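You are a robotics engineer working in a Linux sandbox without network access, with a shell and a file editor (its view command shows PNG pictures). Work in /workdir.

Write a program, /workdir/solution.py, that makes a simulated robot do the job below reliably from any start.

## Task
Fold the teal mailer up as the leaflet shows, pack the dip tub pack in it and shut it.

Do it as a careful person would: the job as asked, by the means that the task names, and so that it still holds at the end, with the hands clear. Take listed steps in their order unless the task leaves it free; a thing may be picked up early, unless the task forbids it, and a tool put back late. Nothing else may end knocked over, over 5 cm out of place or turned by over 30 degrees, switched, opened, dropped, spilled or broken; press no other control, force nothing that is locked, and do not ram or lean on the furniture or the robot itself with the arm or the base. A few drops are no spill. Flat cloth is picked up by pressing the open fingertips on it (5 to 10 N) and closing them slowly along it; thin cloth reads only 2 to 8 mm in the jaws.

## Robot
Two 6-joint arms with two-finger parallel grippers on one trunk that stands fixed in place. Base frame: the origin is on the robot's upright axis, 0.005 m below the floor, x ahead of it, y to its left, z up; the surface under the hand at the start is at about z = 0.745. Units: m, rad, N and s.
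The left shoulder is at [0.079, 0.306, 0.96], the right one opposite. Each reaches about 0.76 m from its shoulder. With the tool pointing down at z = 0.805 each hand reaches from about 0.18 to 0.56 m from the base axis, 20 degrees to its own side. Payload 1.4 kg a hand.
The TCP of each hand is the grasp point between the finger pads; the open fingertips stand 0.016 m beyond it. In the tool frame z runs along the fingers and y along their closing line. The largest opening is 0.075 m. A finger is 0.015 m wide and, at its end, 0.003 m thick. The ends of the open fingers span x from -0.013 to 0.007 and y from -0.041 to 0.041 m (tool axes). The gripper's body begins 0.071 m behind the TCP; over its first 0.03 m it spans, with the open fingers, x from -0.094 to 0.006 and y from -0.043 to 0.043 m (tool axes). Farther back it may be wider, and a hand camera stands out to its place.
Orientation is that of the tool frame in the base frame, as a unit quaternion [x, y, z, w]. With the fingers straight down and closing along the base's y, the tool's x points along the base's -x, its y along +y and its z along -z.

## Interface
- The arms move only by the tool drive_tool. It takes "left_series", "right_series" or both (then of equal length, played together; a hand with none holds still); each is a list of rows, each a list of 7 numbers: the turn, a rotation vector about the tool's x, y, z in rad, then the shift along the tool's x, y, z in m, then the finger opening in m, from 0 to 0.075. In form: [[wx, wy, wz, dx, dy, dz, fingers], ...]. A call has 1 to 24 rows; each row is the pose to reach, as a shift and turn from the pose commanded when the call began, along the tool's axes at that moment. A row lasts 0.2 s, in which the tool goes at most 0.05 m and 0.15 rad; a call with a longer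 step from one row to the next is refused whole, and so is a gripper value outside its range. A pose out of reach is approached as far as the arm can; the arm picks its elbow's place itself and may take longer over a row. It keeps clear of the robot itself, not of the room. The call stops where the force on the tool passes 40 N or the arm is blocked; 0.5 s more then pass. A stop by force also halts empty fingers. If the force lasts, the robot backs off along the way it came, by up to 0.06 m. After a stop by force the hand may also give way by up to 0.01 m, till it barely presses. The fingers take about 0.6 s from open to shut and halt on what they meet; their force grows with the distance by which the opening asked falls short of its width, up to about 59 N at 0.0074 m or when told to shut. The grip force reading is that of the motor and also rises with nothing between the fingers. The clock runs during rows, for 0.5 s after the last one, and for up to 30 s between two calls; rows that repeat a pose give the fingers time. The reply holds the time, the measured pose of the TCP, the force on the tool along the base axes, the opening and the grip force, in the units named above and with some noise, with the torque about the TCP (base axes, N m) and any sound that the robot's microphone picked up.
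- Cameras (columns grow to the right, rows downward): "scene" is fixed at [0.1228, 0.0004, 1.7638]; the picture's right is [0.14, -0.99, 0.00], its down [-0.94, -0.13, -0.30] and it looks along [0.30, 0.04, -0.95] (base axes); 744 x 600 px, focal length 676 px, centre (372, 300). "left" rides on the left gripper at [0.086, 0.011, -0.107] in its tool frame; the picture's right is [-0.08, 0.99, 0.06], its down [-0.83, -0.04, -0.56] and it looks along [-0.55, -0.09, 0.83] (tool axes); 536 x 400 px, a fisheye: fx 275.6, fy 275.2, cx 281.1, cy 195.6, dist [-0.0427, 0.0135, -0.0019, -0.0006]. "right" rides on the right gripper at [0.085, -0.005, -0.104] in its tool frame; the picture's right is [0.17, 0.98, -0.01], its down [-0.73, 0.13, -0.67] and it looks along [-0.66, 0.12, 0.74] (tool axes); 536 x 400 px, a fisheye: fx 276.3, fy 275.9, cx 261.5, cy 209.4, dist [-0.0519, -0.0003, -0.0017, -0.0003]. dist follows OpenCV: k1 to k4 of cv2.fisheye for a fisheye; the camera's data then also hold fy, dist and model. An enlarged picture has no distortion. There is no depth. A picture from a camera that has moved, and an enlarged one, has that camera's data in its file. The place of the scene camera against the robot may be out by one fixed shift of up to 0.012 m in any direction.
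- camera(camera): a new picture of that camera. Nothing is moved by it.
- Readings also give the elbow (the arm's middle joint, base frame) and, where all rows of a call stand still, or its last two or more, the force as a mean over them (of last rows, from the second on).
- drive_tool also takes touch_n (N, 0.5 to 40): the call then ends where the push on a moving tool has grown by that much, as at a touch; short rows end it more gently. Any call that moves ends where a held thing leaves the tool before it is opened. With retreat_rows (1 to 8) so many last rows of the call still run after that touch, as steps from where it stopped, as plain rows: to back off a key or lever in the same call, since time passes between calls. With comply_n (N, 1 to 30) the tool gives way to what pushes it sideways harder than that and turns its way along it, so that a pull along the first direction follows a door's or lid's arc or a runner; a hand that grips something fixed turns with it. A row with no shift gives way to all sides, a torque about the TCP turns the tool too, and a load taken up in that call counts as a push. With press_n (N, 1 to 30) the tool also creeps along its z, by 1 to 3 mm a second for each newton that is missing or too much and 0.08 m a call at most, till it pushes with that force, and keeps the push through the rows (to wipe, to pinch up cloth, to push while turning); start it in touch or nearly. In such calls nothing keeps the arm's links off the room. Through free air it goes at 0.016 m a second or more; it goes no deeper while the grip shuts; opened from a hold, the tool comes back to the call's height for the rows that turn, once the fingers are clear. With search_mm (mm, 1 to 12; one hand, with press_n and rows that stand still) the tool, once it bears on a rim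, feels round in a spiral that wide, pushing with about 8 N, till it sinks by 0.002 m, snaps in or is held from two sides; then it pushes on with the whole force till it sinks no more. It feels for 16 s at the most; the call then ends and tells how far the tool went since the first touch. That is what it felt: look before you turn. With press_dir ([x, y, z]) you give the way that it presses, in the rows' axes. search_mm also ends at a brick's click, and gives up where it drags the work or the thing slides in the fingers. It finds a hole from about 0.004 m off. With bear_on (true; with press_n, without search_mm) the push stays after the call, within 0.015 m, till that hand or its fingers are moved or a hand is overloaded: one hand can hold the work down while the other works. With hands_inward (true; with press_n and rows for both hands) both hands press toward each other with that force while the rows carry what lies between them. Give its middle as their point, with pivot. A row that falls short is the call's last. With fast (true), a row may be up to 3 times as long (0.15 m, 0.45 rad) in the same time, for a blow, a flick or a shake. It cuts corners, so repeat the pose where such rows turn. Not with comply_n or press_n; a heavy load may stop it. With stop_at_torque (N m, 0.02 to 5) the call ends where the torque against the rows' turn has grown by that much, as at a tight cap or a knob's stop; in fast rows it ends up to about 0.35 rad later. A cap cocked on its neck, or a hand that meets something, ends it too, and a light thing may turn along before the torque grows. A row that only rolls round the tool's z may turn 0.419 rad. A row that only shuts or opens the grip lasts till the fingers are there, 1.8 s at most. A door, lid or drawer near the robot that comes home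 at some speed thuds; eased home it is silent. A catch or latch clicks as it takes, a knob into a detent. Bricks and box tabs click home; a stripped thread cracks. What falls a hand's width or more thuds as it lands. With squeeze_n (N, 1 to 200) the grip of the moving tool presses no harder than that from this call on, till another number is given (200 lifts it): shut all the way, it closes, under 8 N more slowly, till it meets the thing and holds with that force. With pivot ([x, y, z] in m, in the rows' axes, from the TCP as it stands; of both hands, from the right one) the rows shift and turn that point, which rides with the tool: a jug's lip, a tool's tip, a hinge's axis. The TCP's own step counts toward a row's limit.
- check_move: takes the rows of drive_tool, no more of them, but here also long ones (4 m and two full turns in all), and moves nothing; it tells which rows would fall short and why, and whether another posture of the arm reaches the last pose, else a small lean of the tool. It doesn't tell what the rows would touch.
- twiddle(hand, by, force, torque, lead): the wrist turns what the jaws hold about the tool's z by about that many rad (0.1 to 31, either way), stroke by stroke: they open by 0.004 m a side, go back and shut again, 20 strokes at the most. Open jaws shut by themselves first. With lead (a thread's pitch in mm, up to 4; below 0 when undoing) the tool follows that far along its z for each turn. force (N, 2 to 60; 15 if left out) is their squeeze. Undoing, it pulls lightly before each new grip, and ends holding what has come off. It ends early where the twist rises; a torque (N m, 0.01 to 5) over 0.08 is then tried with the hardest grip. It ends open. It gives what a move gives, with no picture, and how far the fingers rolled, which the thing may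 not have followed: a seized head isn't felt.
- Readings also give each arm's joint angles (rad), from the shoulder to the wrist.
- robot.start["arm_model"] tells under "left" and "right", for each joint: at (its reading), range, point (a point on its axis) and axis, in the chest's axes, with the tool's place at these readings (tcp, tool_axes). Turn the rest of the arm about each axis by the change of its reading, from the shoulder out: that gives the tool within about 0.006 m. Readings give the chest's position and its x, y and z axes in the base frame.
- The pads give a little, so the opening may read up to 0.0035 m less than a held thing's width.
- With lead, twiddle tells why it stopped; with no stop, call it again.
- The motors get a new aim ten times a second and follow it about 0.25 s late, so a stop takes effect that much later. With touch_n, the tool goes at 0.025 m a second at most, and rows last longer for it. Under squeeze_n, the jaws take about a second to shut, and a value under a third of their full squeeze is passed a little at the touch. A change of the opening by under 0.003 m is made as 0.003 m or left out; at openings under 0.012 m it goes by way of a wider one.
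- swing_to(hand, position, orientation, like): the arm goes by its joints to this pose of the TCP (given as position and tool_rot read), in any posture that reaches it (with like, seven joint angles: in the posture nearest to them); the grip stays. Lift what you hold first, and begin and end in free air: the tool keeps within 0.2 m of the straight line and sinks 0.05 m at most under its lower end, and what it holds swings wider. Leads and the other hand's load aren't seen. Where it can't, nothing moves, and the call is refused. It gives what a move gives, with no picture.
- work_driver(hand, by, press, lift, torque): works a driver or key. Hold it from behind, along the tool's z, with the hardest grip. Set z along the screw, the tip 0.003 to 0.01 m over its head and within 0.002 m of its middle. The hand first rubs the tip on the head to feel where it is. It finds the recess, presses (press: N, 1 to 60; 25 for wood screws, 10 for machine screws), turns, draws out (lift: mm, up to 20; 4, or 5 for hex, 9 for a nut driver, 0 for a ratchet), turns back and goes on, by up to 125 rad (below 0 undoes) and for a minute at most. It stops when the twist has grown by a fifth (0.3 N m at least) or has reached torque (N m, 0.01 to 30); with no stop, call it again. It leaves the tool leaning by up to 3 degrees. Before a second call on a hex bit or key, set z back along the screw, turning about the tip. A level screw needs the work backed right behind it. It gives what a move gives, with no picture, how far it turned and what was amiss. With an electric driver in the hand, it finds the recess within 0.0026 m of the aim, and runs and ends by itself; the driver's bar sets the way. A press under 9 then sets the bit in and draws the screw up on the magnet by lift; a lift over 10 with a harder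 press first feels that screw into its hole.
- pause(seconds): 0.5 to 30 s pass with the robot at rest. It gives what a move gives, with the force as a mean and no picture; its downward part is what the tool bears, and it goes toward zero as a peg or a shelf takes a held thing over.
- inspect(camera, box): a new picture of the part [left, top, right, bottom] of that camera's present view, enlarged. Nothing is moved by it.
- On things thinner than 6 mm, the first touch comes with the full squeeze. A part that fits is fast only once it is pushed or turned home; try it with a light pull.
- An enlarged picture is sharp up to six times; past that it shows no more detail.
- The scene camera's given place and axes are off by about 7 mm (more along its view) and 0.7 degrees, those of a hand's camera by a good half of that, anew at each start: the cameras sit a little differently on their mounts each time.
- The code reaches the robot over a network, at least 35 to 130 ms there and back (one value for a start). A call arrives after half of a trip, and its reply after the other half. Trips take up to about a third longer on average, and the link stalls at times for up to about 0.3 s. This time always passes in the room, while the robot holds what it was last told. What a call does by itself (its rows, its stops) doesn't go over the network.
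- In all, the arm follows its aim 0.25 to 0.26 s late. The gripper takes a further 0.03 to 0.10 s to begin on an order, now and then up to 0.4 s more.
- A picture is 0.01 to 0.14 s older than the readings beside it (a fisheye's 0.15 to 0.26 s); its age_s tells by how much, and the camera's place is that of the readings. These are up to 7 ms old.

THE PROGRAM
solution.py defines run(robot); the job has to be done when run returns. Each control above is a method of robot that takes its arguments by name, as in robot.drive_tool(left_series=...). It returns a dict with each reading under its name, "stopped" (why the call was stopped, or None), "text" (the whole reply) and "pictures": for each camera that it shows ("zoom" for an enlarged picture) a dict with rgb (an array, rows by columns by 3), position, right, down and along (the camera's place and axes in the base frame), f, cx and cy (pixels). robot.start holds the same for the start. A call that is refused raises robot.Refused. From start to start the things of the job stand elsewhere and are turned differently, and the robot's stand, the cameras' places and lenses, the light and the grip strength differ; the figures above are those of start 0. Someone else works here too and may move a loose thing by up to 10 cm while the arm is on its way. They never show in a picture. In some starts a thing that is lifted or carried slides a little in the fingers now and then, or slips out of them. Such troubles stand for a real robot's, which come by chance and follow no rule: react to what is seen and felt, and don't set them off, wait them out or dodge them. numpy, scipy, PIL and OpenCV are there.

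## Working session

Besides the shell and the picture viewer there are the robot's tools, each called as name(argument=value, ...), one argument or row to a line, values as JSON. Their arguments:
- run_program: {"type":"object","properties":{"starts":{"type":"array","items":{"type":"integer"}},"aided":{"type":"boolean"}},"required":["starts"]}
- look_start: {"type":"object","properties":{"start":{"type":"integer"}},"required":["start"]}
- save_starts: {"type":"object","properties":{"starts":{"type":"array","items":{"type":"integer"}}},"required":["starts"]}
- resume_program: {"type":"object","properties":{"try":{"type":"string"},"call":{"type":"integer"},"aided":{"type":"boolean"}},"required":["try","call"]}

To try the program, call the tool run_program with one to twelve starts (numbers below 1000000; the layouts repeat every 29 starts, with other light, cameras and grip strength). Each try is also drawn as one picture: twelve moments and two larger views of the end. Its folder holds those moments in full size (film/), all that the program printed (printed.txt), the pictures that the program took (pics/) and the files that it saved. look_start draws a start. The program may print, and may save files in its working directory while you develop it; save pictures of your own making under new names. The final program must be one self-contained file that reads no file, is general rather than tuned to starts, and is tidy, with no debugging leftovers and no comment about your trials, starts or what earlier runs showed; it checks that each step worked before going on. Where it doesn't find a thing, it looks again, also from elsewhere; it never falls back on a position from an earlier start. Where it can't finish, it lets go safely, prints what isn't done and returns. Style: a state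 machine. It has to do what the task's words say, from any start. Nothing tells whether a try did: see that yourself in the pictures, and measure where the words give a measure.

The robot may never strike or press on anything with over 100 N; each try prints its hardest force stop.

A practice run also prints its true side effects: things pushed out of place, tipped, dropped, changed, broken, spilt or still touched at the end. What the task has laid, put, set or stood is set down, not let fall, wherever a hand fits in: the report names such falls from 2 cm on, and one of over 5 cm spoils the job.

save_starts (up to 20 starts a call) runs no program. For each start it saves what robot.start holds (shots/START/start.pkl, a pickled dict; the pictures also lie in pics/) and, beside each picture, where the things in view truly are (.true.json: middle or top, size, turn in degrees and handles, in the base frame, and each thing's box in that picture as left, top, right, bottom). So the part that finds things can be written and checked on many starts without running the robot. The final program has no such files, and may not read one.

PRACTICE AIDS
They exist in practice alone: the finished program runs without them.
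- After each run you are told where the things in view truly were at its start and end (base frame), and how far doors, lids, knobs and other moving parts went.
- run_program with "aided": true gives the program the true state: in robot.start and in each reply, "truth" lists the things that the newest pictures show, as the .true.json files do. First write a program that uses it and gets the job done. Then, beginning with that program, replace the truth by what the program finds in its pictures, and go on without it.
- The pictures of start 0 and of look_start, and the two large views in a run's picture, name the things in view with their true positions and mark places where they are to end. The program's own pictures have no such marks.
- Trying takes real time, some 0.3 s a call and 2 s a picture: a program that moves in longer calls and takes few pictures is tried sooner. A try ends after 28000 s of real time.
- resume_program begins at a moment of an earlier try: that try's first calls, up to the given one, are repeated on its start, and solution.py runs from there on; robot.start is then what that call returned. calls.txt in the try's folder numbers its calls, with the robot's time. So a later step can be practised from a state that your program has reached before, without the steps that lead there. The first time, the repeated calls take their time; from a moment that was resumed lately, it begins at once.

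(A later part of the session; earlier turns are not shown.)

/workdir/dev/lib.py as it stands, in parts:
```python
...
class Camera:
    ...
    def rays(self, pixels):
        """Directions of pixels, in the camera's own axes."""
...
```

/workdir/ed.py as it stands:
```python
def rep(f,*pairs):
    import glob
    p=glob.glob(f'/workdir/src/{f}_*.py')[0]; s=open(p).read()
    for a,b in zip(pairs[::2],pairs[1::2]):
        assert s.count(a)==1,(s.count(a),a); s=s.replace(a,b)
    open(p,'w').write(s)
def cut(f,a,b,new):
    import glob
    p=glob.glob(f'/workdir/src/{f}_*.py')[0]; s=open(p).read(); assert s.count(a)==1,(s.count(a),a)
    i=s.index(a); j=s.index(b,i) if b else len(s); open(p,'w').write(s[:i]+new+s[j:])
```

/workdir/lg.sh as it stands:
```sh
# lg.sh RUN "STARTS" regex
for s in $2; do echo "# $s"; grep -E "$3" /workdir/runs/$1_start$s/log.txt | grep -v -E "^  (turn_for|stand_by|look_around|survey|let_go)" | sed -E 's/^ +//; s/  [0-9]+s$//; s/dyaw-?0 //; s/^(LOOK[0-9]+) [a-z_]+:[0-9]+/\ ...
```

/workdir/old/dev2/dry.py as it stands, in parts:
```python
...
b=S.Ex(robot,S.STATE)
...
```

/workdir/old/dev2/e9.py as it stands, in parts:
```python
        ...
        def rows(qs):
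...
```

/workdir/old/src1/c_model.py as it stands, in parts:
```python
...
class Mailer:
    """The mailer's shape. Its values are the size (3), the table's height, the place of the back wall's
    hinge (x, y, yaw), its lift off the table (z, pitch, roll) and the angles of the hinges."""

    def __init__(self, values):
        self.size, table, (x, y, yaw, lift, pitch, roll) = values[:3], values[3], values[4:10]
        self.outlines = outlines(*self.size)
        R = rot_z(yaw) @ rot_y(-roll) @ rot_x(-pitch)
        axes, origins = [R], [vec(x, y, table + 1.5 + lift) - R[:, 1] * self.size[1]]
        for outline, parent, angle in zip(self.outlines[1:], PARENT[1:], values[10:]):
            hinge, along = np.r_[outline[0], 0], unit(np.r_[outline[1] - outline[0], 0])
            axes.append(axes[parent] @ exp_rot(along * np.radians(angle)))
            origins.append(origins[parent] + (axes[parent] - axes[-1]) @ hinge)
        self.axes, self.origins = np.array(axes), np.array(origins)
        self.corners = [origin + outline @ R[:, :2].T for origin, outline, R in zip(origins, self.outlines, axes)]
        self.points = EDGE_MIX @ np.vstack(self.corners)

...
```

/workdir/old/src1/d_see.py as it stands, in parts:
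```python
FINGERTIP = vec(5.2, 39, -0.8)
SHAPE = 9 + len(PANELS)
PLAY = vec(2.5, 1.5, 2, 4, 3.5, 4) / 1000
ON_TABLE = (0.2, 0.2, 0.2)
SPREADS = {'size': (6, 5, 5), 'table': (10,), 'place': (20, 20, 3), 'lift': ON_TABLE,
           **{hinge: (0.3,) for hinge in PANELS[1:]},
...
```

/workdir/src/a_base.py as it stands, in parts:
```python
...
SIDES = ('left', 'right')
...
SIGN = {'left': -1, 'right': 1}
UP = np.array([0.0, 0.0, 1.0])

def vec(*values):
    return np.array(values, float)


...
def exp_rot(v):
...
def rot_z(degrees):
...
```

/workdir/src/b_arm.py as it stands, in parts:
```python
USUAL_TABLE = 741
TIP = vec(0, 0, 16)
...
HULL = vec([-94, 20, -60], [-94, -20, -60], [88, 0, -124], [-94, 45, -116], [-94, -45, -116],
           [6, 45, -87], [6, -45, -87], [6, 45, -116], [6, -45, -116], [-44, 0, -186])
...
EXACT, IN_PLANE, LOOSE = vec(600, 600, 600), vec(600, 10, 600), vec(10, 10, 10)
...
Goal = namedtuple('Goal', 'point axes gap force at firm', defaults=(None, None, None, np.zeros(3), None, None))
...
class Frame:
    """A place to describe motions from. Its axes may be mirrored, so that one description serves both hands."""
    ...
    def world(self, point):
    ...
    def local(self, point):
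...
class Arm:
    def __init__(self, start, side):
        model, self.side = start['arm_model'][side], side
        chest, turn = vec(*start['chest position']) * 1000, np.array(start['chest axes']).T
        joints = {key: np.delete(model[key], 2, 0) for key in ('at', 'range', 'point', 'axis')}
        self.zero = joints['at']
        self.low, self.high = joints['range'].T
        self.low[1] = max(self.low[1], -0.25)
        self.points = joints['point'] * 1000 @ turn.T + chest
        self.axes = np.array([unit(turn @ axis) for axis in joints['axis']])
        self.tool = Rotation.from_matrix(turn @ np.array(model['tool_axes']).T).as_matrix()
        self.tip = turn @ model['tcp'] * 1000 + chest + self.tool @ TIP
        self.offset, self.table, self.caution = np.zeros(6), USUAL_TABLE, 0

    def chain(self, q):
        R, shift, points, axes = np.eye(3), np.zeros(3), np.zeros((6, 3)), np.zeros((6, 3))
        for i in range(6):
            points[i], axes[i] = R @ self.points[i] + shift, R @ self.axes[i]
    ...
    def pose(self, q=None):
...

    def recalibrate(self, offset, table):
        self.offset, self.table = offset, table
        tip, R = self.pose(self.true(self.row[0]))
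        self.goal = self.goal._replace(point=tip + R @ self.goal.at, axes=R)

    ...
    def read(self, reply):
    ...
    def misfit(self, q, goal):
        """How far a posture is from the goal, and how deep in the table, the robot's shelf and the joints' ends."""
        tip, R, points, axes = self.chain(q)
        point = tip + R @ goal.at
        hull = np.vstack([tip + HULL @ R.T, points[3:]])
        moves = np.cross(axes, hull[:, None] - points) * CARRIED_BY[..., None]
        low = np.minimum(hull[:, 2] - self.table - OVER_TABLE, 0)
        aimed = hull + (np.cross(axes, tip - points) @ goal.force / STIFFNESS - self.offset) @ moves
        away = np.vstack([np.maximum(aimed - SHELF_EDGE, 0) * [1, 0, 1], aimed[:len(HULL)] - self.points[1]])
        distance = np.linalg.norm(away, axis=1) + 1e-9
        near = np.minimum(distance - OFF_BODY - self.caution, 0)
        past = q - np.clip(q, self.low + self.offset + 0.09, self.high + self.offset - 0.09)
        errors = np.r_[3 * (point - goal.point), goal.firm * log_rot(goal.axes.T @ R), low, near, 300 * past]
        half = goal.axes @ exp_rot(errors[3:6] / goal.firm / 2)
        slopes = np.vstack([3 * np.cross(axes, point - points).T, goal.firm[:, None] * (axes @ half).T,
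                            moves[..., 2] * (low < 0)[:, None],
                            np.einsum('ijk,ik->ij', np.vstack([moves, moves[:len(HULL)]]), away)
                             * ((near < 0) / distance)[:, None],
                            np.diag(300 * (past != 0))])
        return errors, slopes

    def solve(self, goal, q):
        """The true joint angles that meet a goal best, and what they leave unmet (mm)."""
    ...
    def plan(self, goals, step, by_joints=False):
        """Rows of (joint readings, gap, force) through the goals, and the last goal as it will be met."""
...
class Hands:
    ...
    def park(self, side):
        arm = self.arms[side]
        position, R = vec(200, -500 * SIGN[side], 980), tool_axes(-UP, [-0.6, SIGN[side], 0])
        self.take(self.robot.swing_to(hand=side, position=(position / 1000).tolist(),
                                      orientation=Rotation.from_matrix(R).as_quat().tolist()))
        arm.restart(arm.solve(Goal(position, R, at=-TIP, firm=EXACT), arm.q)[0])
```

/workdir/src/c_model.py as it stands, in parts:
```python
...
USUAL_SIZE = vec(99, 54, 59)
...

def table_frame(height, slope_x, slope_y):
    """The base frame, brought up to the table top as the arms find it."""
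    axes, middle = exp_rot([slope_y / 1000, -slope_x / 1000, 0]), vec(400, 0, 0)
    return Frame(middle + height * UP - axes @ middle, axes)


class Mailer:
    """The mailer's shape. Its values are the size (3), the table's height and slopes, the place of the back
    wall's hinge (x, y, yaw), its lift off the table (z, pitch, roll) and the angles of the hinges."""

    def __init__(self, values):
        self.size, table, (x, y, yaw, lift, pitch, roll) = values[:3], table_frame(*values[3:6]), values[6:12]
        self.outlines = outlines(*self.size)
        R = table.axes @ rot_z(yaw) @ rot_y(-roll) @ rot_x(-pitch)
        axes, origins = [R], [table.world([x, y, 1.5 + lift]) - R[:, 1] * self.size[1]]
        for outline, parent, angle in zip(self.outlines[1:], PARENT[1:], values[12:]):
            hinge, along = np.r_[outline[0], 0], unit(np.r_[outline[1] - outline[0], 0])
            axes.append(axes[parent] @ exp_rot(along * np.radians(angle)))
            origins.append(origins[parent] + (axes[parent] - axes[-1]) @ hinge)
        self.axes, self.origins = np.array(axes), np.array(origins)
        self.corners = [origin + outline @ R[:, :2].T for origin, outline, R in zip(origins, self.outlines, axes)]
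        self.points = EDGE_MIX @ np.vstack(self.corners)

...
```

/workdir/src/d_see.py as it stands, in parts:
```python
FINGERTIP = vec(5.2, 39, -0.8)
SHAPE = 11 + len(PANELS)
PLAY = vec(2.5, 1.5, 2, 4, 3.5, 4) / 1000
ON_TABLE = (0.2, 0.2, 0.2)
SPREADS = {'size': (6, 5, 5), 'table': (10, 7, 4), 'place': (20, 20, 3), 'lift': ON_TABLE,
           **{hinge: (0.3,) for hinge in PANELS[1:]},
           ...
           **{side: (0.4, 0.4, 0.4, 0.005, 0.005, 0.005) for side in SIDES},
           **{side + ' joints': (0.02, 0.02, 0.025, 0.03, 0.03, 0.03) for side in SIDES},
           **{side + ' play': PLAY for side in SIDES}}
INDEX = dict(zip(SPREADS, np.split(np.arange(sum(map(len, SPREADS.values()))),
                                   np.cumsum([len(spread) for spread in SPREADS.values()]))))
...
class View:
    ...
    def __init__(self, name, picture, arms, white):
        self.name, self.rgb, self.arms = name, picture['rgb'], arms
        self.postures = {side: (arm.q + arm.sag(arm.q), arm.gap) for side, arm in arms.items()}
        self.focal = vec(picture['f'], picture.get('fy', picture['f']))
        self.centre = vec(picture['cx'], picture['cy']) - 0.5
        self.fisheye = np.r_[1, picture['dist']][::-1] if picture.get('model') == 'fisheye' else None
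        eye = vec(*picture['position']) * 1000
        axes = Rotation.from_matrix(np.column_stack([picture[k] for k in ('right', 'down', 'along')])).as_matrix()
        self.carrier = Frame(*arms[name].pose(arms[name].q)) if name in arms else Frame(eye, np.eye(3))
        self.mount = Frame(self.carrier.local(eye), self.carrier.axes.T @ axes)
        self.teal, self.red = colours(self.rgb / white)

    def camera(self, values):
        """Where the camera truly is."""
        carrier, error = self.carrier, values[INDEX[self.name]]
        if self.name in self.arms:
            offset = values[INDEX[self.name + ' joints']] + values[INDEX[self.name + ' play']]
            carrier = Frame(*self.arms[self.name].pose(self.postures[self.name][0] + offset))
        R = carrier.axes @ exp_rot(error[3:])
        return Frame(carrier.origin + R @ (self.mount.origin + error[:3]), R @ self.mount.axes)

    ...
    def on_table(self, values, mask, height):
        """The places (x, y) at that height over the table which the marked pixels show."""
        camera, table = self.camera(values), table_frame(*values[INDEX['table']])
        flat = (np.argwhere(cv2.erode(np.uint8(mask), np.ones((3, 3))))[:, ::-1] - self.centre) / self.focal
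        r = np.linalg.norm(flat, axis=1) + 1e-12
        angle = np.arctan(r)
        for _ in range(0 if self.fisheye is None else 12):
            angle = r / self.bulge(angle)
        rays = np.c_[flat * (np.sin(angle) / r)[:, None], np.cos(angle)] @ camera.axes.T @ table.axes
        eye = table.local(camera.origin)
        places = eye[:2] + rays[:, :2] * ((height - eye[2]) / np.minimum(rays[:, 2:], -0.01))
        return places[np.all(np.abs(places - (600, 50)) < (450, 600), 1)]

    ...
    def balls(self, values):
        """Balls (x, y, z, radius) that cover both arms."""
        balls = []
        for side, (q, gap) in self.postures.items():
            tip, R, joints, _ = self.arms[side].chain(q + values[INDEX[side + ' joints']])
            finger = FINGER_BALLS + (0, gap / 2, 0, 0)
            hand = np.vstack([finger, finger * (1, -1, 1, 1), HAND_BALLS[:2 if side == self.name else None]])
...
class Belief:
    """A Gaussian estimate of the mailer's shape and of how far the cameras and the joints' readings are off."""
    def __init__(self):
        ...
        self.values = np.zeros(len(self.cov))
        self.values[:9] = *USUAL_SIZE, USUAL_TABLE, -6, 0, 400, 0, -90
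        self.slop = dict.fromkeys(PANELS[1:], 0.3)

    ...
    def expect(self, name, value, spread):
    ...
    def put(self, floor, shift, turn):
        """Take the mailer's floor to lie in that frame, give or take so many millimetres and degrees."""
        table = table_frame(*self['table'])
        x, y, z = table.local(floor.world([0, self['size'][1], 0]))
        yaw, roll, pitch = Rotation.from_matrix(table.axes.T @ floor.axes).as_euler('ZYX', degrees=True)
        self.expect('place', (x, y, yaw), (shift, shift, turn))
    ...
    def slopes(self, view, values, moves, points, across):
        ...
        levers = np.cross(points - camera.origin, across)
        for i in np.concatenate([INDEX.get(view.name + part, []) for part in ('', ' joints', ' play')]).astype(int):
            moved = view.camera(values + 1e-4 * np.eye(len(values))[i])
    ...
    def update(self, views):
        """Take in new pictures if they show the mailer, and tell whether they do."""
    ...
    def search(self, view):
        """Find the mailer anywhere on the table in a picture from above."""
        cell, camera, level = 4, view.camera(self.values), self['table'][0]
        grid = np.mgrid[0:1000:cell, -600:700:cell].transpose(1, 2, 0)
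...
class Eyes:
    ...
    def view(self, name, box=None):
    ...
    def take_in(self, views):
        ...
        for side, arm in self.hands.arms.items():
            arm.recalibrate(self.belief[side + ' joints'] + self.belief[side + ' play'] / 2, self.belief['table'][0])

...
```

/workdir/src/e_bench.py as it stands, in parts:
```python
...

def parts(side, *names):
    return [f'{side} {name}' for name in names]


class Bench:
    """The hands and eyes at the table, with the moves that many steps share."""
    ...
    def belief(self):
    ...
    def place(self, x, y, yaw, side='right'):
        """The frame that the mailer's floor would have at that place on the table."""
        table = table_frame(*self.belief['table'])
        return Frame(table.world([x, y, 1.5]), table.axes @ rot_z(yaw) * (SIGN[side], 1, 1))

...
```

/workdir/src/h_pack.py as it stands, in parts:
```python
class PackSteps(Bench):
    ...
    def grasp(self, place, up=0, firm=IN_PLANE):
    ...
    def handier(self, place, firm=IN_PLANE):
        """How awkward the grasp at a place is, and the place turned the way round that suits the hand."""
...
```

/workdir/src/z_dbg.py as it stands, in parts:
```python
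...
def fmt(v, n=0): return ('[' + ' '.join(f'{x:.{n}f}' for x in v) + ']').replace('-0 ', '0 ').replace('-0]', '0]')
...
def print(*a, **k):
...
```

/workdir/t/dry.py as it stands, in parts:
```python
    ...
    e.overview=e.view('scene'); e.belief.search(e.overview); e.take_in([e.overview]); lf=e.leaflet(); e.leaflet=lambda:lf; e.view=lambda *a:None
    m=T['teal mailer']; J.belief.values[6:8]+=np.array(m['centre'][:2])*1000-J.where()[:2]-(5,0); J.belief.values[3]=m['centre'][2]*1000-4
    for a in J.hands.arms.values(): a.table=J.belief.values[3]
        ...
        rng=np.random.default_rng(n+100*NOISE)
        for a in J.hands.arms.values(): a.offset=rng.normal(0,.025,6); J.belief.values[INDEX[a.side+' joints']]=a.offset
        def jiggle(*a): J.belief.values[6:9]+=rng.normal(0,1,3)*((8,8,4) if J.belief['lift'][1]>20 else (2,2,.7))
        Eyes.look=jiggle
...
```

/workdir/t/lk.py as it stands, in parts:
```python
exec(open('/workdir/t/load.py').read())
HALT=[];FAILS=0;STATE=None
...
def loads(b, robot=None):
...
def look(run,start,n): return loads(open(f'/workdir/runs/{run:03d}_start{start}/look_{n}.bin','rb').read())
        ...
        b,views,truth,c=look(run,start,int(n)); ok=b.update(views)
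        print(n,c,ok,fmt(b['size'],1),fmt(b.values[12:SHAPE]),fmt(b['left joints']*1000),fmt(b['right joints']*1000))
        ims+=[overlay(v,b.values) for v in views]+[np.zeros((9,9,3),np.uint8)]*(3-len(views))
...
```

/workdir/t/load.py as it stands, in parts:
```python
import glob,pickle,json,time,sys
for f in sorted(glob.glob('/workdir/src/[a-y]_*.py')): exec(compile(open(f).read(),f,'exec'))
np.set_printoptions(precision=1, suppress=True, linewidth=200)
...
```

```bash
cd /workdir && python3 - <<'E'
from ed import *
rep('b',"""        self.offset, self.table, self.caution = np.zeros(6), USUAL_TABLE, 0

    def chain(self, q):
        R, shift, points, axes = np.eye(3), np.zeros(3), np.zeros((6, 3)), np.zeros((6, 3))
""","""        self.offset, self.base, self.table, self.caution = np.zeros(6), self.displaced(), USUAL_TABLE, 0

    def displaced(self, error=np.zeros(6)):
        \"\"\"The base frame as it moves along with an arm whose shoulder is shifted and turned by that error.\"\"\"
        R = exp_rot(error[3:])
        return Frame(self.points[0] + error[:3] - R @ self.points[0], R)

    def chain(self, q, base=None):
        base = base or self.base
        R, shift, points, axes = base.axes, base.origin, np.zeros((6, 3)), np.zeros((6, 3))
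""","""    def recalibrate(self, offset, table):
        self.offset, self.table = offset, table
""","""    def recalibrate(self, offset, base, table):
        self.offset, self.base, self.table = offset, self.displaced(base), table
""","aimed = hull + (np.cross","aimed = self.base.local(hull) + (np.cross",
"arm.solve(Goal(position, R, at=-TIP, firm=EXACT), arm.q)","arm.solve(arm.base(position, R, at=-TIP, firm=EXACT), arm.q)")
cut('c',"def table_frame","class Mailer","")
rep('c',"""the table's height and slopes, the place of the back
    wall's""","""the table's height, the place of the back
    wall's""","self.size, table, (x, y, yaw, lift, pitch, roll) = values[:3], table_frame(*values[3:6]), values[6:12]","self.size, (table, x, y, yaw, lift, pitch, roll) = values[:3], values[3:10]",
"R = table.axes @ rot_z(yaw)","R = rot_z(yaw)","table.world([x, y, 1.5 + lift])","vec(x, y, table + 1.5 + lift)","values[12:]","values[10:]")
rep('d',"SHAPE = 11 +","SHAPE = 9 +","PLAY = vec(2.5, 1.5, 2, 4, 3.5, 4)","PLAY = vec(2.5, 1.2, 1.5, 3, 2.5, 2.5)","'table': (10, 7, 4)","'table': (10,)",
"           **{side + ' joints': (0.02, 0.02, 0.025, 0.03, 0.03, 0.03) for side in SIDES},","""           **{side + ' base': (12, 3.5, 3, 0.005, 0.007, 0.001) for side in SIDES},
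           **{side + ' joints': (0.012, 0.009, 0.01, 0.035, 0.035, 0.035) for side in SIDES},""",
'''    def camera(self, values):
        """Where the camera truly is."""
        carrier, error = self.carrier, values[INDEX[self.name]]
        if self.name in self.arms:
            offset = values[INDEX[self.name + ' joints']] + values[INDEX[self.name + ' play']]
            carrier = Frame(*self.arms[self.name].pose(self.postures[self.name][0] + offset))
''','''    def chain(self, side, values):
        base, joints, play = (values[INDEX[name]] for name in parts(side, *ARM_ERRORS))
        return self.arms[side].chain(self.postures[side][0] + joints + play, self.arms[side].displaced(base))

    def camera(self, values):
        """Where the camera truly is."""
        error = values[INDEX[self.name]]
        carrier = Frame(*self.chain(self.name, values)[:2]) if self.name in self.arms else self.carrier
''',"ON_TABLE = (0.2","ARM_ERRORS = ('base', 'joints', 'play')\nON_TABLE = (0.2",
"        self.carrier = Frame(*arms[name].pose(arms[name].q)) if name in arms else Frame(eye, np.eye(3))","""        arm = arms.get(name)
        self.carrier = Frame(*arm.chain(arm.q, arm.displaced())[:2]) if arm else Frame(eye, np.eye(3))""",
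"camera, table = self.camera(values), table_frame(*values[INDEX['table']])","camera, level = self.camera(values), values[INDEX['table']] + height",
" @ camera.axes.T @ table.axes\n        eye = table.local(camera.origin)\n        places = eye[:2] + rays[:, :2] * ((height - eye[2])"," @ camera.axes.T\n        places = camera.origin[:2] + rays[:, :2] * ((level - camera.origin[2])",
"""        for side, (q, gap) in self.postures.items():
            tip, R, joints, _ = self.arms[side].chain(q + values[INDEX[side + ' joints']])""","""        for side, (_, gap) in self.postures.items():
            tip, R, joints, _ = self.chain(side, values)""",
"        self.values[:9] = *USUAL_SIZE, USUAL_TABLE, -6, 0, 400, 0, -90\n","""        self.values[:7] = *USUAL_SIZE, USUAL_TABLE, 400, 0, -90
        self.values[[INDEX[side + ' base'][4] for side in SIDES]] = USUAL_TILT
""","ARM_ERRORS = (","USUAL_TILT = -0.012\nARM_ERRORS = (",
"""        table = table_frame(*self['table'])
        x, y, z = table.local(floor.world([0, self['size'][1], 0]))
        yaw, roll, pitch = Rotation.from_matrix(table.axes.T @ floor.axes)""","""        x, y, z = floor.world([0, self['size'][1], 0]) - self['table'] * UP
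        yaw, roll, pitch = Rotation.from_matrix(floor.axes)""",
"[INDEX.get(view.name + part, []) for part in ('', ' joints', ' play')]","[INDEX.get(name, []) for name in (view.name, *parts(view.name, *ARM_ERRORS))]",
"self['table'][0]","self['table']",
"            arm.recalibrate(self.belief[side + ' joints'] + self.belief[side + ' play'] / 2, self.belief['table'][0])","""            base, joints, play = (self.belief[name] for name in parts(side, *ARM_ERRORS))
            arm.recalibrate(joints + play / 2, base, self.belief['table'])""")
cut('e',"def parts(","class Bench","")
rep('a',"def vec(","def parts(side, *names):\n    return [f'{side} {name}' for name in names]\n\n\ndef vec(")
rep('e',"""        table = table_frame(*self.belief['table'])
        return Frame(table.world([x, y, 1.5]), table.axes @ rot_z(yaw) * (SIGN[side], 1, 1))""","""        return Frame([x, y, self.belief['table'] + 1.5], rot_z(yaw) * (SIGN[side], 1, 1))""")
E
sed -i 's/values\[6:8\]/values[4:6]/; s/values\[6:9\]/values[4:7]/' t/dry.py
sed -i "s/for a in J.hands.arms.values(): a.offset=rng.normal(0,.025,6); J.belief.values\[INDEX\[a.side+' joints'\]\]=a.offset/for a in J.hands.arms.values():\n            for k in (' joints',' base'): J.belief.values[INDEX[a.side+k]]+=rng.normal(0,1,6)*SPREADS[a.side+k]\n            a.recalibrate(J.belief[a.side+' joints'],J.belief[a.side+' base'],a.table)/" t/dry.py
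sed -i 's/b.values\[12:SHAPE\]/b.values[10:SHAPE]/' t/lk.py
cat > t/c5.py <<'E'
"""replay the old looks through the new filter"""
exec(open('/workdir/t/lk.py').read())
from multiprocessing import Pool
def one(job):
    run,start=job; B=Belief(); out=f'{start}: '; last=None; sc=np.zeros(2); inn=[]
    for n in range(1,42):
        try: b,views,truth,c=look(run,start,n)
        except FileNotFoundError: break
        for v in views:
            for a in v.arms.values(): a.base=a.displaced()
        sd=np.sqrt(np.diag(b.cov))
        if n==1: B.expect('place',b.values[6:9],(15,15,3))
        elif n==2:
            for s,i in (('left',34),('right',40)): B.values[INDEX[s][:3]]=b.values[i:i+3]
        elif n>6:
            m=truth['teal mailer']
            if m['tilt']>1: continue
            yaw=m['yaw']+last[3]; p=np.array(m['centre'])*1000+last[:3]+rot_z(yaw)[:,1]*B['size'][1]
            B.expect('place',(*p[:2],yaw),(4,4,1.3)); B.values[10:SHAPE]=b.values[12:28]; B.slop=b.slop
        ok=B.update(views); m=truth['teal mailer']; last=np.r_[Mailer(B.values).origins[0]-np.array(m['centre'])*1000,B['place'][2]-m['yaw']]
        if n in (1,2,6,7,16,30,40): out+=f'{n}{fmt(last[:3])}{last[3]:.1f} '
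        if len(views)==3: inn.append(np.r_[B['left play'],B['right play']])
    return out+'\n   '+' '.join(fmt(B[s+' joints']*1e3)+fmt(B[s+' base'][:5]*vec(1,1,1,1e3,1e3)) for s in SIDES)+' play'+fmt(np.sqrt(np.mean(np.square(inn),0))*1e3,1)
with Pool(2) as P: print('\n'.join(P.map(one,((85,21),(85,11),(85,24),(85,3),(83,1),(85,6)))))
E
time OMP_NUM_THREADS=1 python3 t/c5.py
```

```text
21: 1[-5 -6 0]0.1 2[-6 -2 0]0.2 6[-5 -1 1]0.3 7[-5 -1 1]0.3 16[-6 0 -1]0.3 30[-5 0 -2]-0.3 40[-5 0 -2]-0.6 
   [-3 5 13 80 1 -14][19 0 -2 -5 -12] [3 9 -1 -51 12 -17][-18 0 1 2 -15] play[1.3 0.5 0.8 1.7 1.3 1.0 1.5 0.5 0.4 1.0 1.1 0.9]
11: 1[0 5 10]0.5 2[-3 -2 5]0.5 6[-5 -1 3]0.2 7[-5 -1 3]0.2 16[-5 -1 3]-0.1 30[-5 -1 3]-0.8 
   [-4 -6 16 25 -4 13][7 0 0 -5 -12] [18 2 -4 43 66 39][3 1 0 10 -11] play[1.1 0.3 0.5 1.1 1.0 1.1 1.7 0.7 0.7 1.3 0.6 1.0]
24: 1[16 -5 3]0.0 2[4 -2 0]-0.1 6[3 -2 2]0.1 7[3 -2 2]0.1 16[3 -2 2]0.3 30[3 -3 1]-0.2 40[4 -2 2]-0.6 
   [4 -2 10 14 9 26][12 -1 1 -3 -11] [2 0 0 13 13 -47][7 1 0 5 -11] play[1.5 0.3 0.5 1.3 0.9 1.0 1.6 0.5 0.7 1.9 1.0 0.9]
3: 1[-1 -7 6]0.2 2[0 -4 4]0.1 6[2 -4 -1]0.2 7[2 -4 -1]0.2 16[2 -4 -2]-0.7 30[2 -3 -1]-0.8 40[3 -3 -1]-0.5 
   [-15 2 10 -33 -63 3][0 2 1 3 -12] [-7 16 -1 -16 -5 -17][-3 -2 0 4 -21] play[1.8 0.3 0.7 1.7 0.9 1.2 1.6 0.6 0.8 1.9 0.9 1.2]
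1: 1[-8 -19 4]-0.6 2[-3 -4 1]-0.7 6[-2 -6 0]-0.5 7[-2 -6 0]-0.5 16[-2 -5 0]-0.6 30[-2 -6 0]-0.3 40[-2 -5 0]-0.7 
   [-3 0 7 -13 -21 23][0 -2 1 -2 -5] [-4 6 5 -22 16 -40][-7 0 0 3 -17] play[1.7 0.4 0.7 1.5 1.2 1.0 1.9 0.4 0.5 1.0 1.1 1.1]
6: 1[-11 -2 -3]0.3 2[0 -3 -3]0.2 6[2 -3 -3]0.1 7[2 -3 -3]0.1 16[2 -3 -2]0.2 
   [-3 1 0 -25 -29 -22][-3 1 0 2 -11] [3 -2 6 -69 26 -25][-13 -1 0 1 -16] play[0.5 0.8 1.1 1.5 0.4 0.3 1.3 0.1 0.3 0.9 0.5 0.5]
real	0m44.765s
user	1m20.552s
sys	0m0.272s
```

```bash
cd /workdir; sh lg.sh 085 11 '.' | sed -n '/STATE roll_side_left/,/FAILED/p' | tail -62; sh lg.sh 085 22 'CHECK|STATE|PACK|LOOK|PRINT'; sh lg.sh 085 "6 3" '.' | sed -n '/STATE align/,/STATE fold_back\|Not done/p' | grep -v PACK | head -40
```

```text
STATE roll_side_left call 325 t=448 real=753
LOOK29 ok 461/512 [438 3 -92] d[-12 -1 1] dyaw-1 F:89/90 B:62/62
41 l[96 32 97] e[-3 -1 0] F[2 0 1] 
42 l[95 2 58] e[3 1 -2] F[-2 0 -4] B=90 Lw=-5 
LOOK30 ok 344/374 [438 3 -92] d[-12 -1 1] dyaw-1 F:89/90 B:88/90
LOOK31 ok 508/531 [438 2 -92] d[-11 0 1] F:89/90 B:89/90
63 r[96 1 108] e[-2 1 -1] F[0 0 0] g42.9 
64 r[99 0 36] e[1 0 1] F[0 0 -1] g42.9 Lw=-3 Ro=14 
92 r[97 0 35] e[0 0 0] F[0 0 0] g2.2 Rfe=90 Ro=18 
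33 r[97 0 35] e[0 -1 -1] F[0 0 -5] g2.2 
LOOK32 ok 465/496 [439 2 -92] d[-12 -1 1] F:89/90 B:89/90 Rfe:99/90
92 l[253 -19 15] e[0 1 -2] F[1 -1 1] 
93 l[103 -4 93] e[-1 -4 -1] F[-3 2 -2] g29.6 Lo=89 Lt=4 Li=3 
95 l[78 -4 78] e[4 -4 -3] F[-3 3 -5] g39.6 m[396 3 732 -92 0] Lt=60 Li=11 
99 l[72 5 51] e[-2 5 6] F[0 2 -5] g29.2 Lt=99 Li=29 
00 l[101 6 29] e[-2 6 5] F[0 0 -3] g28.5 Lbe=94 Li=54 
04 l[101 6 28] e[-1 6 5] F[0 -1 -1] g32.2 Lfe=90 Lbe=90 Lt=92 Li=59 
42 l[102 -5 16] e[0 -5 -5] F[1 -1 -1] g28.1 Lt=98 Li=62 
42 l[104 -3 18] e[2 -3 -3] F[1 -2 1] g28.1 
06 l[97 -1 19] e[-6 -1 -2] F[1 -1 2] g8.5 m[397 1 732 -92 0] Lt=69 Li=111 
20 l[97 -1 19] e[-5 -1 -2] F[1 -1 2] g8.9 
23 l[95 -6 14] e[-2 -5 -5] F[1 0 -14] g9.2 Lt=77 Li=104 
HEARD click, click
23 l[95 -10 5] e[1 -4 -9] F[1 -2 -16] g9.6 Lt=80 Li=100 
33 l[94 -7 5] e[-1 3 0] F[0 -1 -3] g8.5 
STATE roll_side_right call 391 t=519 real=915
LOOK33 ok 442/479 [440 -2 -91] d[-11 -1 1] F:89/90 B:89/90
92 r[254 -19 14] e[1 1 -4] F[0 0 0] g0.7 m[397 -1 732 -91 0] 
93 r[102 -3 93] e[-2 -3 -2] F[0 0 1] g29.6 Ro=90 Rt=4 Ri=3 
95 r[78 -4 78] e[4 -4 -4] F[-3 2 -5] g40.3 Rt=60 Ri=12 
99 r[73 6 51] e[-1 7 6] F[1 0 -2] g29.6 Rt=100 Ri=28 
00 r[101 7 28] e[-1 7 4] F[0 -1 -3] g28.1 Ri=55 
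04 r[102 4 27] e[0 4 3] F[0 0 -1] g31.8 Rt=95 
42 r[101 -4 16] e[-1 -4 -5] F[1 -1 0] g31.1 Rt=98 Ri=60 
42 r[102 -3 17] e[0 -3 -4] F[1 -1 1] g31.1 
42 r[102 -3 18] e[0 -3 -3] F[1 -1 2] g31.1 
06 r[97 -1 19] e[-5 -1 -2] F[1 -1 3] g8.5 m[399 2 732 -91 0] Rt=68 Ri=112 
20 r[97 -1 19] e[-5 -1 -2] F[1 -1 3] g8.9 
23 r[97 -6 13] e[0 -5 -6] F[1 0 -14] g9.2 Rt=80 Ri=101 
23 r[98 -9 2] e[1 -3 -11] F[1 -2 -15] g9.6 
04 r[106 -4 21] e[4 -4 -3] F[0 1 -1] g32.2 m[395 -4 732 -92 0] 
42 r[109 -8 12] e[6 -8 -9] F[0 -1 2] g29.2 
42 r[106 -6 15] e[4 -6 -6] F[0 0 0] g29.2 
42 r[106 -4 17] e[4 -4 -4] F[0 1 -1] g29.2 
06 r[100 -2 17] e[-2 -2 -4] F[1 -1 3] g8.5 m[396 -2 732 -92 0] 
20 r[102 -2 17] e[-1 -2 -4] F[1 -1 2] g9.2 
23 r[101 -9 11] e[-1 -6 -6] F[1 0 -15] g9.2 
23 r[101 -11 1] e[0 -2 -10] F[1 -2 -16] g9.6 
04 r[105 -2 22] e[3 -2 -2] F[0 0 0] g32.2 m[395 -4 732 -92 0] 
42 r[109 -7 12] e[7 -7 -9] F[1 -2 3] g29.2 
42 r[106 -5 15] e[4 -5 -6] F[0 -1 1] g29.2 
42 r[105 -4 16] e[3 -4 -5] F[0 -1 2] g29.2 
06 r[100 -3 16] e[-2 -3 -5] F[1 -2 4] g8.5 m[396 -2 732 -92 0] Rt=77 Ri=103 
20 r[100 -2 17] e[-2 -2 -4] F[1 -1 3] g9.2 
23 r[102 -8 10] e[1 -6 -7] F[1 -1 -12] g9.2 
23 r[102 -10 1] e[0 -2 -9] F[1 -2 -16] g9.2 
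PRINT roll_side: the tabs of the right wall do not click
FAILED roll_side_right
# 22
STATE take_stock call 0 t=0 real=0
LOOK1 ok 239/268 [372 261 -140] d[-5 -15 -1] dyaw-0
PACK scene [323 17 100] [330 29 759 -80 0]
STATE survey call 6 t=8 real=8
LOOK2 ok 327/338 [378 274 -140] d[1 -2 3] dyaw-0
LOOK3 ok 388/398 [380 275 -140] d[3 0 1] dyaw-0
LOOK4 ok 285/321 [378 275 -140] d[1 -1 1] dyaw-0
LOOK5 ok 194/200 [380 274 -140] d[2 -1 -2] dyaw-0
LOOK6 ok 326/332 [378 273 -140] d[1 -3 -2] dyaw-0
LOOK7 ok 156/172 [379 273 -140] d[1 -3 -2] dyaw-0
PACK scene False [330 29 759 -80 0]
STATE find_pack call 40 t=63 real=57
LOOK8 ok 155/171 [379 273 -140] d[1 -3 -2] dyaw-0
PACK scene False [330 29 759 -80 0]
PACK right False [330 29 759 -80 0]
PACK right [329 26 100] [330 29 759 -80 0]
STATE park_pack call 51 t=82 real=74
CHECK right (row 8: the arm would meet the robot's body; short by 0.01 m and 0.052 rad; no c
CHECK right (row 9: the arm would meet the robot's body; short by 0.008 m and 0.035 rad; no 
CHECK right (row 10: the arm would meet the robot's body; short by 0.012 m and 0.052 rad; no
CHECK right (row 11: the arm would meet the robot's body; short by 0.011 m and 0.052 rad; no
PRINT park_pack: the robot is in its own way
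STATE take_stock call 55 t=82 real=75
CHECK left h(row 22: joint 4 at its end (1 is at the shoulder); short by 0.006 m and 5.864 r
CHECK left h(row 23: joint 4 at its end (1 is at the shoulder); short by 0.003 m and 6.004 r
LOOK9 ok 169/171 [378 273 -140] d[1 -3 -2] dyaw-0
LOOK10 BAD 13/156 [360 264 -250] d[70 -35 -3] dyaw-110 B:35/-0
LOOK11 BAD 13/166 [364 260 -250] d[74 -39 -3] dyaw-110 B:70/-0
LOOK12 BAD 16/206 [360 288 -28] d[12 -43 51] dyaw112 lift[0 75 0] B:75/-0
LOOK13 ok 174/192 [379 273 -140] d[1 -3 -2] dyaw-0
PACK scene False [330 29 759 -80 0]
STATE find_pack call 64 t=96 real=93
CHECK left h(row 22: joint 4 at its end (1 is at the shoulder); short by 0.015 m and 5.393 r
CHECK left h(row 22: joint 4 at its end (1 is at the shoulder); short by 0.013 m and 5.48 ra
CHECK left h(row 22: joint 4 at its end (1 is at the shoulder); short by 0.01 m and 5.55 rad
CHECK left h(row 22: joint 4 at its end (1 is at the shoulder); short by 0.008 m and 5.603 r
PRINT find_pack: the robot is in its own way
PRINT HALT failed find_pack
STATE align call 64 t=91 real=91
17 l[118 0 70] e[-2 0 0] F[0 0 0] r[68 0 71] e[0 0 1] F[0 0 0] g0.6 
18 l[119 -3 13] e[-1 -3 -2] F[0 0 2] r[72 -1 13] e[4 -1 -2] F[0 0 1] g0.6 
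LOOK9 ok 453/485 [356 -6 -127] d[8 1 -5] dyaw1
20 l[120 -3 4] e[-1 -4 1] F[0 1 -8] r[70 1 5] e[3 0 2] F[-1 0 -8] g0.6 
21 l[133 -89 5] e[0 5 2] F[0 -3 -5] r[25 7 6] e[4 -7 3] F[-3 1 -8] m[303 64 744 -108 0] 
24 l[133 -93 71] e[1 1 1] F[0 0 -1] r[19 13 72] e[-2 -1 2] F[0 0 0] g0.6 
LOOK10 ok 273/275 [364 49 -107] d[8 1 -5] dyaw1
STATE align call 83 t=119 real=126
17 l[118 1 71] e[-1 1 1] F[0 0 -1] r[68 -1 72] e[0 -1 2] F[0 0 0] g0.6 
18 l[120 -2 14] e[1 -2 -1] F[0 0 0] r[70 -2 13] e[3 -2 -2] F[0 0 2] g0.6 
LOOK11 ok 499/531 [364 48 -107] d[7 1 -5] dyaw1
20 l[120 -3 4] e[0 -3 1] F[0 0 -7] r[69 0 5] e[2 0 2] F[-1 0 -7] g0.6 
21 l[121 -25 4] e[0 5 1] F[0 -3 -5] r[63 12 5] e[3 -5 2] F[-2 3 -8] m[303 68 744 -102 0] 
24 l[121 -30 71] e[0 1 1] F[0 0 0] r[57 17 71] e[-3 -1 1] F[0 0 0] g0.6 
LOOK12 ok 275/275 [365 57 -101] d[8 0 -5] dyaw1
STATE align call 102 t=146 real=155
17 l[119 1 71] e[-1 1 1] F[0 0 -1] r[70 -3 69] e[2 -3 -1] F[0 0 1] g0.6 
18 l[120 -4 13] e[0 -4 -2] F[0 0 2] r[71 -3 12] e[3 -3 -3] F[0 0 2] g0.6 
LOOK13 ok 506/539 [365 57 -101] d[8 0 -5] dyaw1
20 l[121 -3 4] e[2 -4 1] F[0 0 -7] r[70 0 4] e[2 0 1] F[0 0 -6] g0.6 
21 l[121 -11 5] e[1 7 2] F[0 -3 -6] r[68 5 5] e[3 -7 2] F[-1 3 -7] m[304 68 744 -100 0] 
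24 l[119 -17 70] e[-1 1 0] F[0 0 0] r[63 11 72] e[-2 -1 2] F[0 0 0] g0.6 
LOOK14 ok 275/275 [366 60 -100] d[7 1 -5] dyaw0
STATE align call 121 t=172 real=184
17 l[118 2 71] e[-1 2 1] F[0 0 -1] r[70 -3 68] e[2 -3 -2] F[0 0 2] g0.6 
18 l[120 -3 13] e[1 -3 -2] F[0 0 1] r[71 -3 12] e[3 -3 -3] F[0 0 1] g0.6 
LOOK15 ok 512/546 [365 60 -100] d[7 1 -5] dyaw0
20 l[120 -2 4] e[1 -2 1] F[0 0 -7] r[71 0 4] e[3 0 1] F[-1 0 -7] g0.6 
21 l[120 -8 4] e[1 7 1] F[0 -3 -6] r[69 4 5] e[3 -7 2] F[-1 3 -8] 
24 l[119 -14 72] e[-1 1 2] F[0 0 -1] r[65 10 72] e[-1 0 2] F[0 0 0] g0.6 
LOOK16 ok 276/276 [366 61 -99] d[7 1 -5] dyaw1
PRINT Not done: align
STATE align call 65 t=99 real=94
17 l[129 2 71] e[-3 2 1] F[0 0 -2] r[74 -5 70] e[-1 -5 0] F[0 0 1] 
18 l[133 -1 12] e[1 -1 -3] F[0 0 -1] r[75 -1 13] e[-1 -1 -2] F[0 -1 4] 
LOOK9 ok 493/517 [529 100 -62] d[2 -1 -5] dyaw0
20 l[131 -1 4] e[0 1 1] F[0 0 -7] r[76 -4 4] e[0 -2 1] F[0 0 -5] 
21 l[136 13 4] e[-4 -1 1] F[-1 2 -7] r[44 -87 5] e[5 5 2] F[-2 -3 -6] m[442 69 737 -79 0] 
24 l[139 14 70] e[-1 0 0] F[0 0 1] r[39 -91 71] e[1 0 1] F[0 0 0] 
```

```bash
cd /workdir && cat > t/w1.py <<'E'
exec(open('/workdir/t/lk.py').read())
for run,st,ns in ((85,11,(33,34,35,36,37,38)),(85,24,(33,34,40,47)),(85,21,(33,34,40)),(85,3,(39,40,50)),(83,1,(33,36,40))):
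    for n in ns:
        try: b,v,T,c=look(run,st,n)
        except FileNotFoundError: continue
        print(st,n,c[:12],[T[f'{s} {p}']['now'] for s in SIDES for p in ('outer wall','wall top','inner wall')])
print(T['left wall top'],list(T))
E
python3 t/w1.py; sh lg.sh 085 11 '.' | sed -n '/FAILED/,$p' | head -40; grep -c HEARD runs/08[1-5]*/log.txt | tr '\n' ' '; grep -B1 -A1 HEARD runs/08[35]_start{1,24,21,3}/log.txt 2>/dev/null| cut -d/ -f2- | sed 's/log.txt.  press_tabs:13//' | grep -v '^--'
```

```text
11 33 roll_side:12 [90.3, 80.1, 100.3, 17.4, 1.0, 1.1]
11 34 look_around: [89.7, 80.4, 98.8, 89.7, 77.6, 101.6]
11 35 look_around: [89.7, 80.4, 98.8, 89.7, 77.6, 101.6]
11 36 look_around: [89.7, 80.4, 98.8, 89.7, 77.6, 101.6]
11 37 hold_side:96 [89.7, 80.4, 98.8, 89.7, 77.6, 101.6]
11 38 roll_side:12 [90.2, 80.7, 99.7, 89.7, 77.6, 101.6]
24 33 roll_side:12 [90.4, 79.8, 100.7, 17.6, 1.0, 1.1]
24 34 look_around: [89.6, 80.0, 99.1, 89.6, 79.6, 99.6]
24 40 hold_front:9 [89.6, 80.1, 99.1, 89.6, 79.7, 99.5]
24 47 shut_lid:150 [89.6, 80.1, 99.1, 89.6, 79.8, 99.4]
21 33 roll_side:12 [90.3, 79.9, 100.5, 17.6, 1.0, 1.1]
21 34 look_around: [89.6, 80.1, 99.2, 89.6, 80.0, 99.2]
21 40 hold_front:9 [89.6, 80.1, 99.1, 89.6, 80.4, 98.8]
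3 39 roll_side:12 [90.3, 79.9, 100.5, 17.4, 1.0, 1.1]
3 40 look_around: [89.7, 80.1, 99.1, 89.7, 80.3, 99.0]
3 50 fold_wing:14 [89.6, 80.2, 99.1, 89.6, 80.6, 98.7]
1 33 put_pack_in: [89.6, 80.0, 99.1, 89.6, 79.8, 99.3]
1 36 fold_flap:13 [89.6, 80.0, 99.1, 89.9, 79.8, 100.6]
1 40 fold_wing:14 [89.6, 80.1, 99.1, 89.6, 79.9, 99.2]
{'name': 'teal mailer left wall top', 'centre': [0.406, 0.093, 0.792], 'moves': 'turns', 'axis': [1.0, -0.04, 0.0], 'pivot': [0.406, 0.096, 0.791], 'now': 80.1, 'shut_open': [90.0, 0.0]} ['teal mailer', 'dip tub pack', 'inside', 'left outer wall', 'left front ear', 'left wall top', 'left back ear', 'left inner wall', 'front wall', 'back wall', 'left lid wing', 'lid', 'right outer wall', 'right front ear', 'right back ear', 'right wall top', 'right inner wall', 'right lid wing', 'tuck flap']
FAILED roll_side_right
STATE take_stock call 460 t=591 real=1089
LOOK34 ok 150/167 [441 -7 -91] d[-11 -1 1] F:89/89 B:89/90 Rt:57/78 Ri:58/102
LOOK35 BAD 12/169 [336 -44 -57] d[-61 -39 57] dyaw34 lift[0 89 0] F:89/89 B:89/90 Ro:48/90 Rt:57/78 Ri:58/102
LOOK36 ok 185/199 [440 -7 -91] d[-12 -1 1] F:89/89 B:89/90 Rt:57/78 Ri:58/102
PACK scene [546 -191 9] [560 -191 751 -171 0]
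STATE roll_side_right call 474 t=609 real=1127
LOOK37 ok 378/412 [440 -7 -91] d[-12 -1 1] F:89/89 B:89/90 Rt:59/78 Ri:58/102
64 l[95 0 91] e[-3 0 2] F[0 1 -2] g34.4 
65 l[99 0 24] e[2 0 0] F[0 -1 1] g34.4 
92 l[96 0 25] e[-1 0 0] F[0 1 -2] g8.5 m[398 -7 733 -91 0] 
33 l[96 -1 24] e[0 0 -1] F[0 0 -5] g8.5 
LOOK38 ok 394/432 [441 -9 -91] d[-11 -1 1] F:89/89 B:89/90 Rt:66/78 Ri:58/102
97 r[53 -5 78] e[7 -5 -9] F[-3 1 0] g55.5 m[401 -1 732 -90 0] Ri=102 
98 r[92 0 76] e[0 0 1] F[0 0 0] g49.6 
99 r[84 -8 37] e[10 -8 -8] F[1 0 0] g29.6 
00 r[106 -5 20] e[4 -5 -4] F[0 0 0] g29.6 
04 r[101 1 24] e[-1 1 0] F[0 0 0] g32.6 
42 r[106 -2 18] e[4 -2 -3] F[0 -1 -1] g29.6 
42 r[104 -2 19] e[2 -2 -2] F[0 0 -2] g29.6 
06 r[95 -2 20] e[-7 -2 -1] F[1 1 0] g8.5 m[400 -3 732 -90 0] 
20 r[96 -3 20] e[-6 -3 -1] F[1 0 1] g9.2 
23 r[96 -9 15] e[0 -6 -5] F[1 0 -15] g9.2 
23 r[97 -11 7] e[1 -2 -8] F[1 -1 -18] g9.6 
04 r[103 0 24] e[1 0 0] F[0 -1 2] g32.2 m[396 -7 732 -92 0] 
42 r[107 -6 13] e[5 -6 -8] F[0 -1 0] g29.2 
42 r[106 -5 16] e[4 -5 -5] F[0 -1 1] g29.2 
42 r[103 -1 19] e[1 -1 -2] F[0 -1 1] g29.2 
06 r[98 0 19] e[-4 0 -2] F[1 -2 3] g8.5 Ri=104 
20 r[98 0 19] e[-4 0 -2] F[1 -2 3] g9.2 
23 r[98 -5 14] e[0 -5 -5] F[1 0 -14] g9.2 
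23 r[98 -7 5] e[0 -2 -8] F[1 -2 -17] g9.6 
04 r[102 -1 25] e[0 -1 1] F[0 1 -1] g32.2 Ri=101 
42 r[111 -8 13] e[9 -8 -8] F[0 -1 0] g29.2 
42 r[104 -3 18] e[2 -3 -3] F[-1 1 -2] g29.2 
06 r[98 -1 18] e[-4 -1 -3] F[1 -1 3] g8.5 
20 r[98 -1 18] e[-4 -1 -3] F[1 -1 4] g9.2 
23 r[99 -6 13] e[1 -5 -6] F[1 0 -14] g9.2 
23 r[99 -9 5] e[0 -2 -8] F[1 -1 -18] g9.6 
PRINT roll_side: the tabs of the right wall do not click
runs/081_start1/log.txt:0 runs/081_start11/log.txt:0 runs/081_start24/log.txt:0 runs/082_start1/log.txt:0 runs/082_start11/log.txt:0 runs/082_start21/log.txt:0 runs/082_start24/log.txt:2 runs/083_start1/log.txt:2 runs/083_start11/log.txt:0 runs/083_start21/log.txt:0 runs/083_start22/log.txt:0 runs/083_start24/log.txt:2 runs/084_start1/log.txt:0 runs/085_start11/log.txt:1 runs/085_start21/log.txt:2 runs/085_start22/log.txt:0 runs/085_start24/log.txt:2 runs/085_start3/log.txt:2 runs/085_start6/log.txt:0 083_start1/log.txt-  roll_side:1278 l[94 4 16] e[-3 4 2] F[0 -1 0] g9.2 
083_start1/log.txt:   HEARD click, click
083_start1/log.txt-  roll_side:1282 l[96 0 11] e[2 -3 -5] F[0 -1 -14] g9.5 
083_start1/log.txt-  roll_side:1278 r[96 1 14] e[-1 1 0] F[0 0 0] g9.2 
083_start1/log.txt:   HEARD click, click
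083_start1/log.txt-  roll_side:1282 r[100 -3 9] e[4 -4 -5] F[0 0 -16] g9.6 
083_start24/log.txt-  roll_side:1278 l[102 6 26] e[-3 6 8] F[0 0 -2] g9.1 
083_start24/log.txt:   HEARD click, click
083_start24/log.txt-  roll_side:1282 l[104 3 21] e[2 -4 -5] F[0 0 -14] g9.4 Lt=80 Li=101 
083_start24/log.txt-  roll_side:1282 r[104 -5 13] e[1 -4 -5] F[0 0 -14] g9.2 m[421 11 739 -99 0] Rt=75 Ri=105 
083_start24/log.txt:   HEARD click, click
083_start24/log.txt-  roll_side:1282 r[107 -8 2] e[3 -3 -10] F[1 -2 -16] g9.7 Rt=80 Ri=100 
085_start24/20 l[98 -2 14] e[-6 -2 -1] F[1 0 1] g9.0 
085_start24/log.txt:   HEARD click, click
085_start24/23 l[96 -9 7] e[-2 -7 -7] F[1 1 -15] g9.2 Lt=80 Li=101 
085_start24/20 r[99 5 19] e[-5 5 4] F[1 -1 0] g9.1 
085_start24/log.txt:   HEARD click, click
085_start24/23 r[98 -1 13] e[-1 -6 -6] F[0 0 -15] g9.2 Rt=80 Ri=101 
085_start21/23 l[87 -6 10] e[-3 -6 -8] F[1 -1 -13] g9.2 Lt=78 Li=103 
085_start21/log.txt:   HEARD click, click
085_start21/23 l[84 -12 0] e[-3 -6 -10] F[2 -2 -17] g9.2 Lt=80 Li=100 
085_start21/20 r[91 3 17] e[-5 3 0] F[1 -1 1] g8.8 
085_start21/log.txt:   HEARD click, click
085_start21/23 r[91 -2 13] e[0 -5 -4] F[0 1 -17] g9.2 Rt=80 Ri=100 
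085_start3/20 l[96 0 20] e[-5 0 -1] F[1 -1 2] g9.0 
085_start3/log.txt:   HEARD click, click
085_start3/23 l[94 -5 14] e[-2 -5 -6] F[1 -1 -12] g9.4 Lt=80 Li=100 
085_start3/20 r[96 -1 20] e[-5 -1 -2] F[1 0 1] g9.0 
085_start3/log.txt:   HEARD click, click
085_start3/23 r[95 -7 15] e[-1 -5 -5] F[0 1 -16] g9.4 Rt=80 Ri=100 
```

```bash
cd /workdir && sed 's#/workdir/src/#/workdir/old_src_085/#' t/load.py > t/load_old.py; sed 's#t/load.py#t/load_old.py#' t/lk.py > t/lk_old.py; cat > t/w1.py <<'E'
exec(open('/workdir/t/lk_old.py').read())
mv=pickle.load(open('/workdir/runs/085_start22/moves.pkl','rb'))
for m in mv[8:]: print(m[0],m[1],fmt(m[2],2),fmt(m[3],2))
J=loads(open('/workdir/runs/085_start22/mark_51.bin','rb').read())[0]; a=J.hands.arms['right']; firm=vec(90,10,600)
pl=J.handier(J.pack,firm)[1]; print(pl); rows,g=a.plan([J.grasp(pl,85,firm)._replace(gap=75)],30,True)
for r in rows[::3]:
    tip,R,P,_=a.chain(r[0]); print(fmt(r[0],2),fmt(tip),'cam',fmt(tip+R@HULL[2]),'elbow',fmt(P[2]),'wrist',fmt(P[3]))
print(len(rows))
E
python3 t/w1.py; python3 dev/mont.py view/a.jpg 2 0.8 $(ls runs/085_start22/pics/*scene.png | sed -n '1p;3p')
```

```text
survey:989 left [-0.41 -0.16 2.74 0.04 0.93 0.93] [-0.41 -0.18 2.75 0.02 0.94 0.93]
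survey:989 right [0.95 0.17 2.42 -0.17 1.95 1.96] [0.96 0.15 2.42 -0.15 1.97 1.98]
survey:989 left [0.00 0.06 2.22 0.86 1.22 -1.57] [0.00 0.07 2.20 0.88 1.23 -1.59]
survey:989 right [0.85 0.47 1.70 0.70 1.34 -0.68] [0.85 0.49 1.68 0.72 1.33 -0.70]
look_around:919 left [-0.29 -0.01 2.52 1.19 2.19 -1.78] [-0.56 -0.07 2.79 1.46 3.03 -1.98]
look_around:919 right [-0.07 0.26 1.77 1.03 1.31 -0.38] [-0.74 0.08 1.86 1.27 1.28 -0.15]
look_around:919 left [-0.31 -0.03 2.52 1.18 2.19 -1.80] [-0.56 -0.07 2.79 1.46 3.03 -1.98]
look_around:919 right [-0.07 0.25 1.81 1.02 1.31 -0.38] [-0.74 0.08 1.86 1.27 1.28 -0.15]
find_pack:1356 right [0.34 0.02 1.83 1.13 1.46 -0.48] [-0.29 0.04 1.61 1.46 1.40 -0.21]
find_pack:1356 right [0.60 0.32 1.45 1.14 1.48 -0.23] [-0.09 0.44 1.14 1.46 1.36 -0.00]
take_pack:1364 right [0.60 0.32 1.45 1.14 1.48 -0.23] [-0.09 0.44 1.14 1.46 1.36 -0.00]
look_around:919 left [-0.58 -0.15 2.57 1.46 2.71 -1.96] [-0.58 -0.16 2.58 1.44 2.73 -1.98]
look_around:919 right [-0.72 0.10 1.85 1.25 1.30 -0.15] [-0.73 0.08 1.86 1.25 1.28 -0.17]
look_around:919 left [-0.58 -0.15 2.57 1.46 2.71 -1.96] [-0.58 -0.16 2.58 1.44 2.73 -1.98]
look_around:919 right [-0.72 0.10 1.85 1.25 1.30 -0.15] [-0.73 0.08 1.86 1.25 1.28 -0.17]
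[329.5  26.4 279.9]
[0.61 0.33 1.46 1.12 1.46 -0.26] [362 -78 956] cam [293 -171 1054] elbow [146 -240 1210] wrist [353 -95 1215]
[0.65 0.37 1.49 1.06 1.43 -0.36] [361 -58 936] cam [304 -162 1033] elbow [151 -231 1206] wrist [352 -78 1195]
[0.69 0.41 1.51 0.99 1.40 -0.46] [357 -39 916] cam [316 -151 1011] elbow [156 -221 1202] wrist [349 -61 1175]
[0.73 0.44 1.54 0.93 1.36 -0.56] [351 -20 896] cam [326 -138 988] elbow [160 -211 1198] wrist [345 -46 1155]
[0.77 0.48 1.56 0.87 1.33 -0.66] [344 -1 876] cam [335 -124 965] elbow [163 -201 1194] wrist [339 -31 1135]
[0.81 0.52 1.59 0.81 1.29 -0.76] [335 17 856] cam [343 -108 942] elbow [165 -191 1189] wrist [332 -17 1114]
18
```

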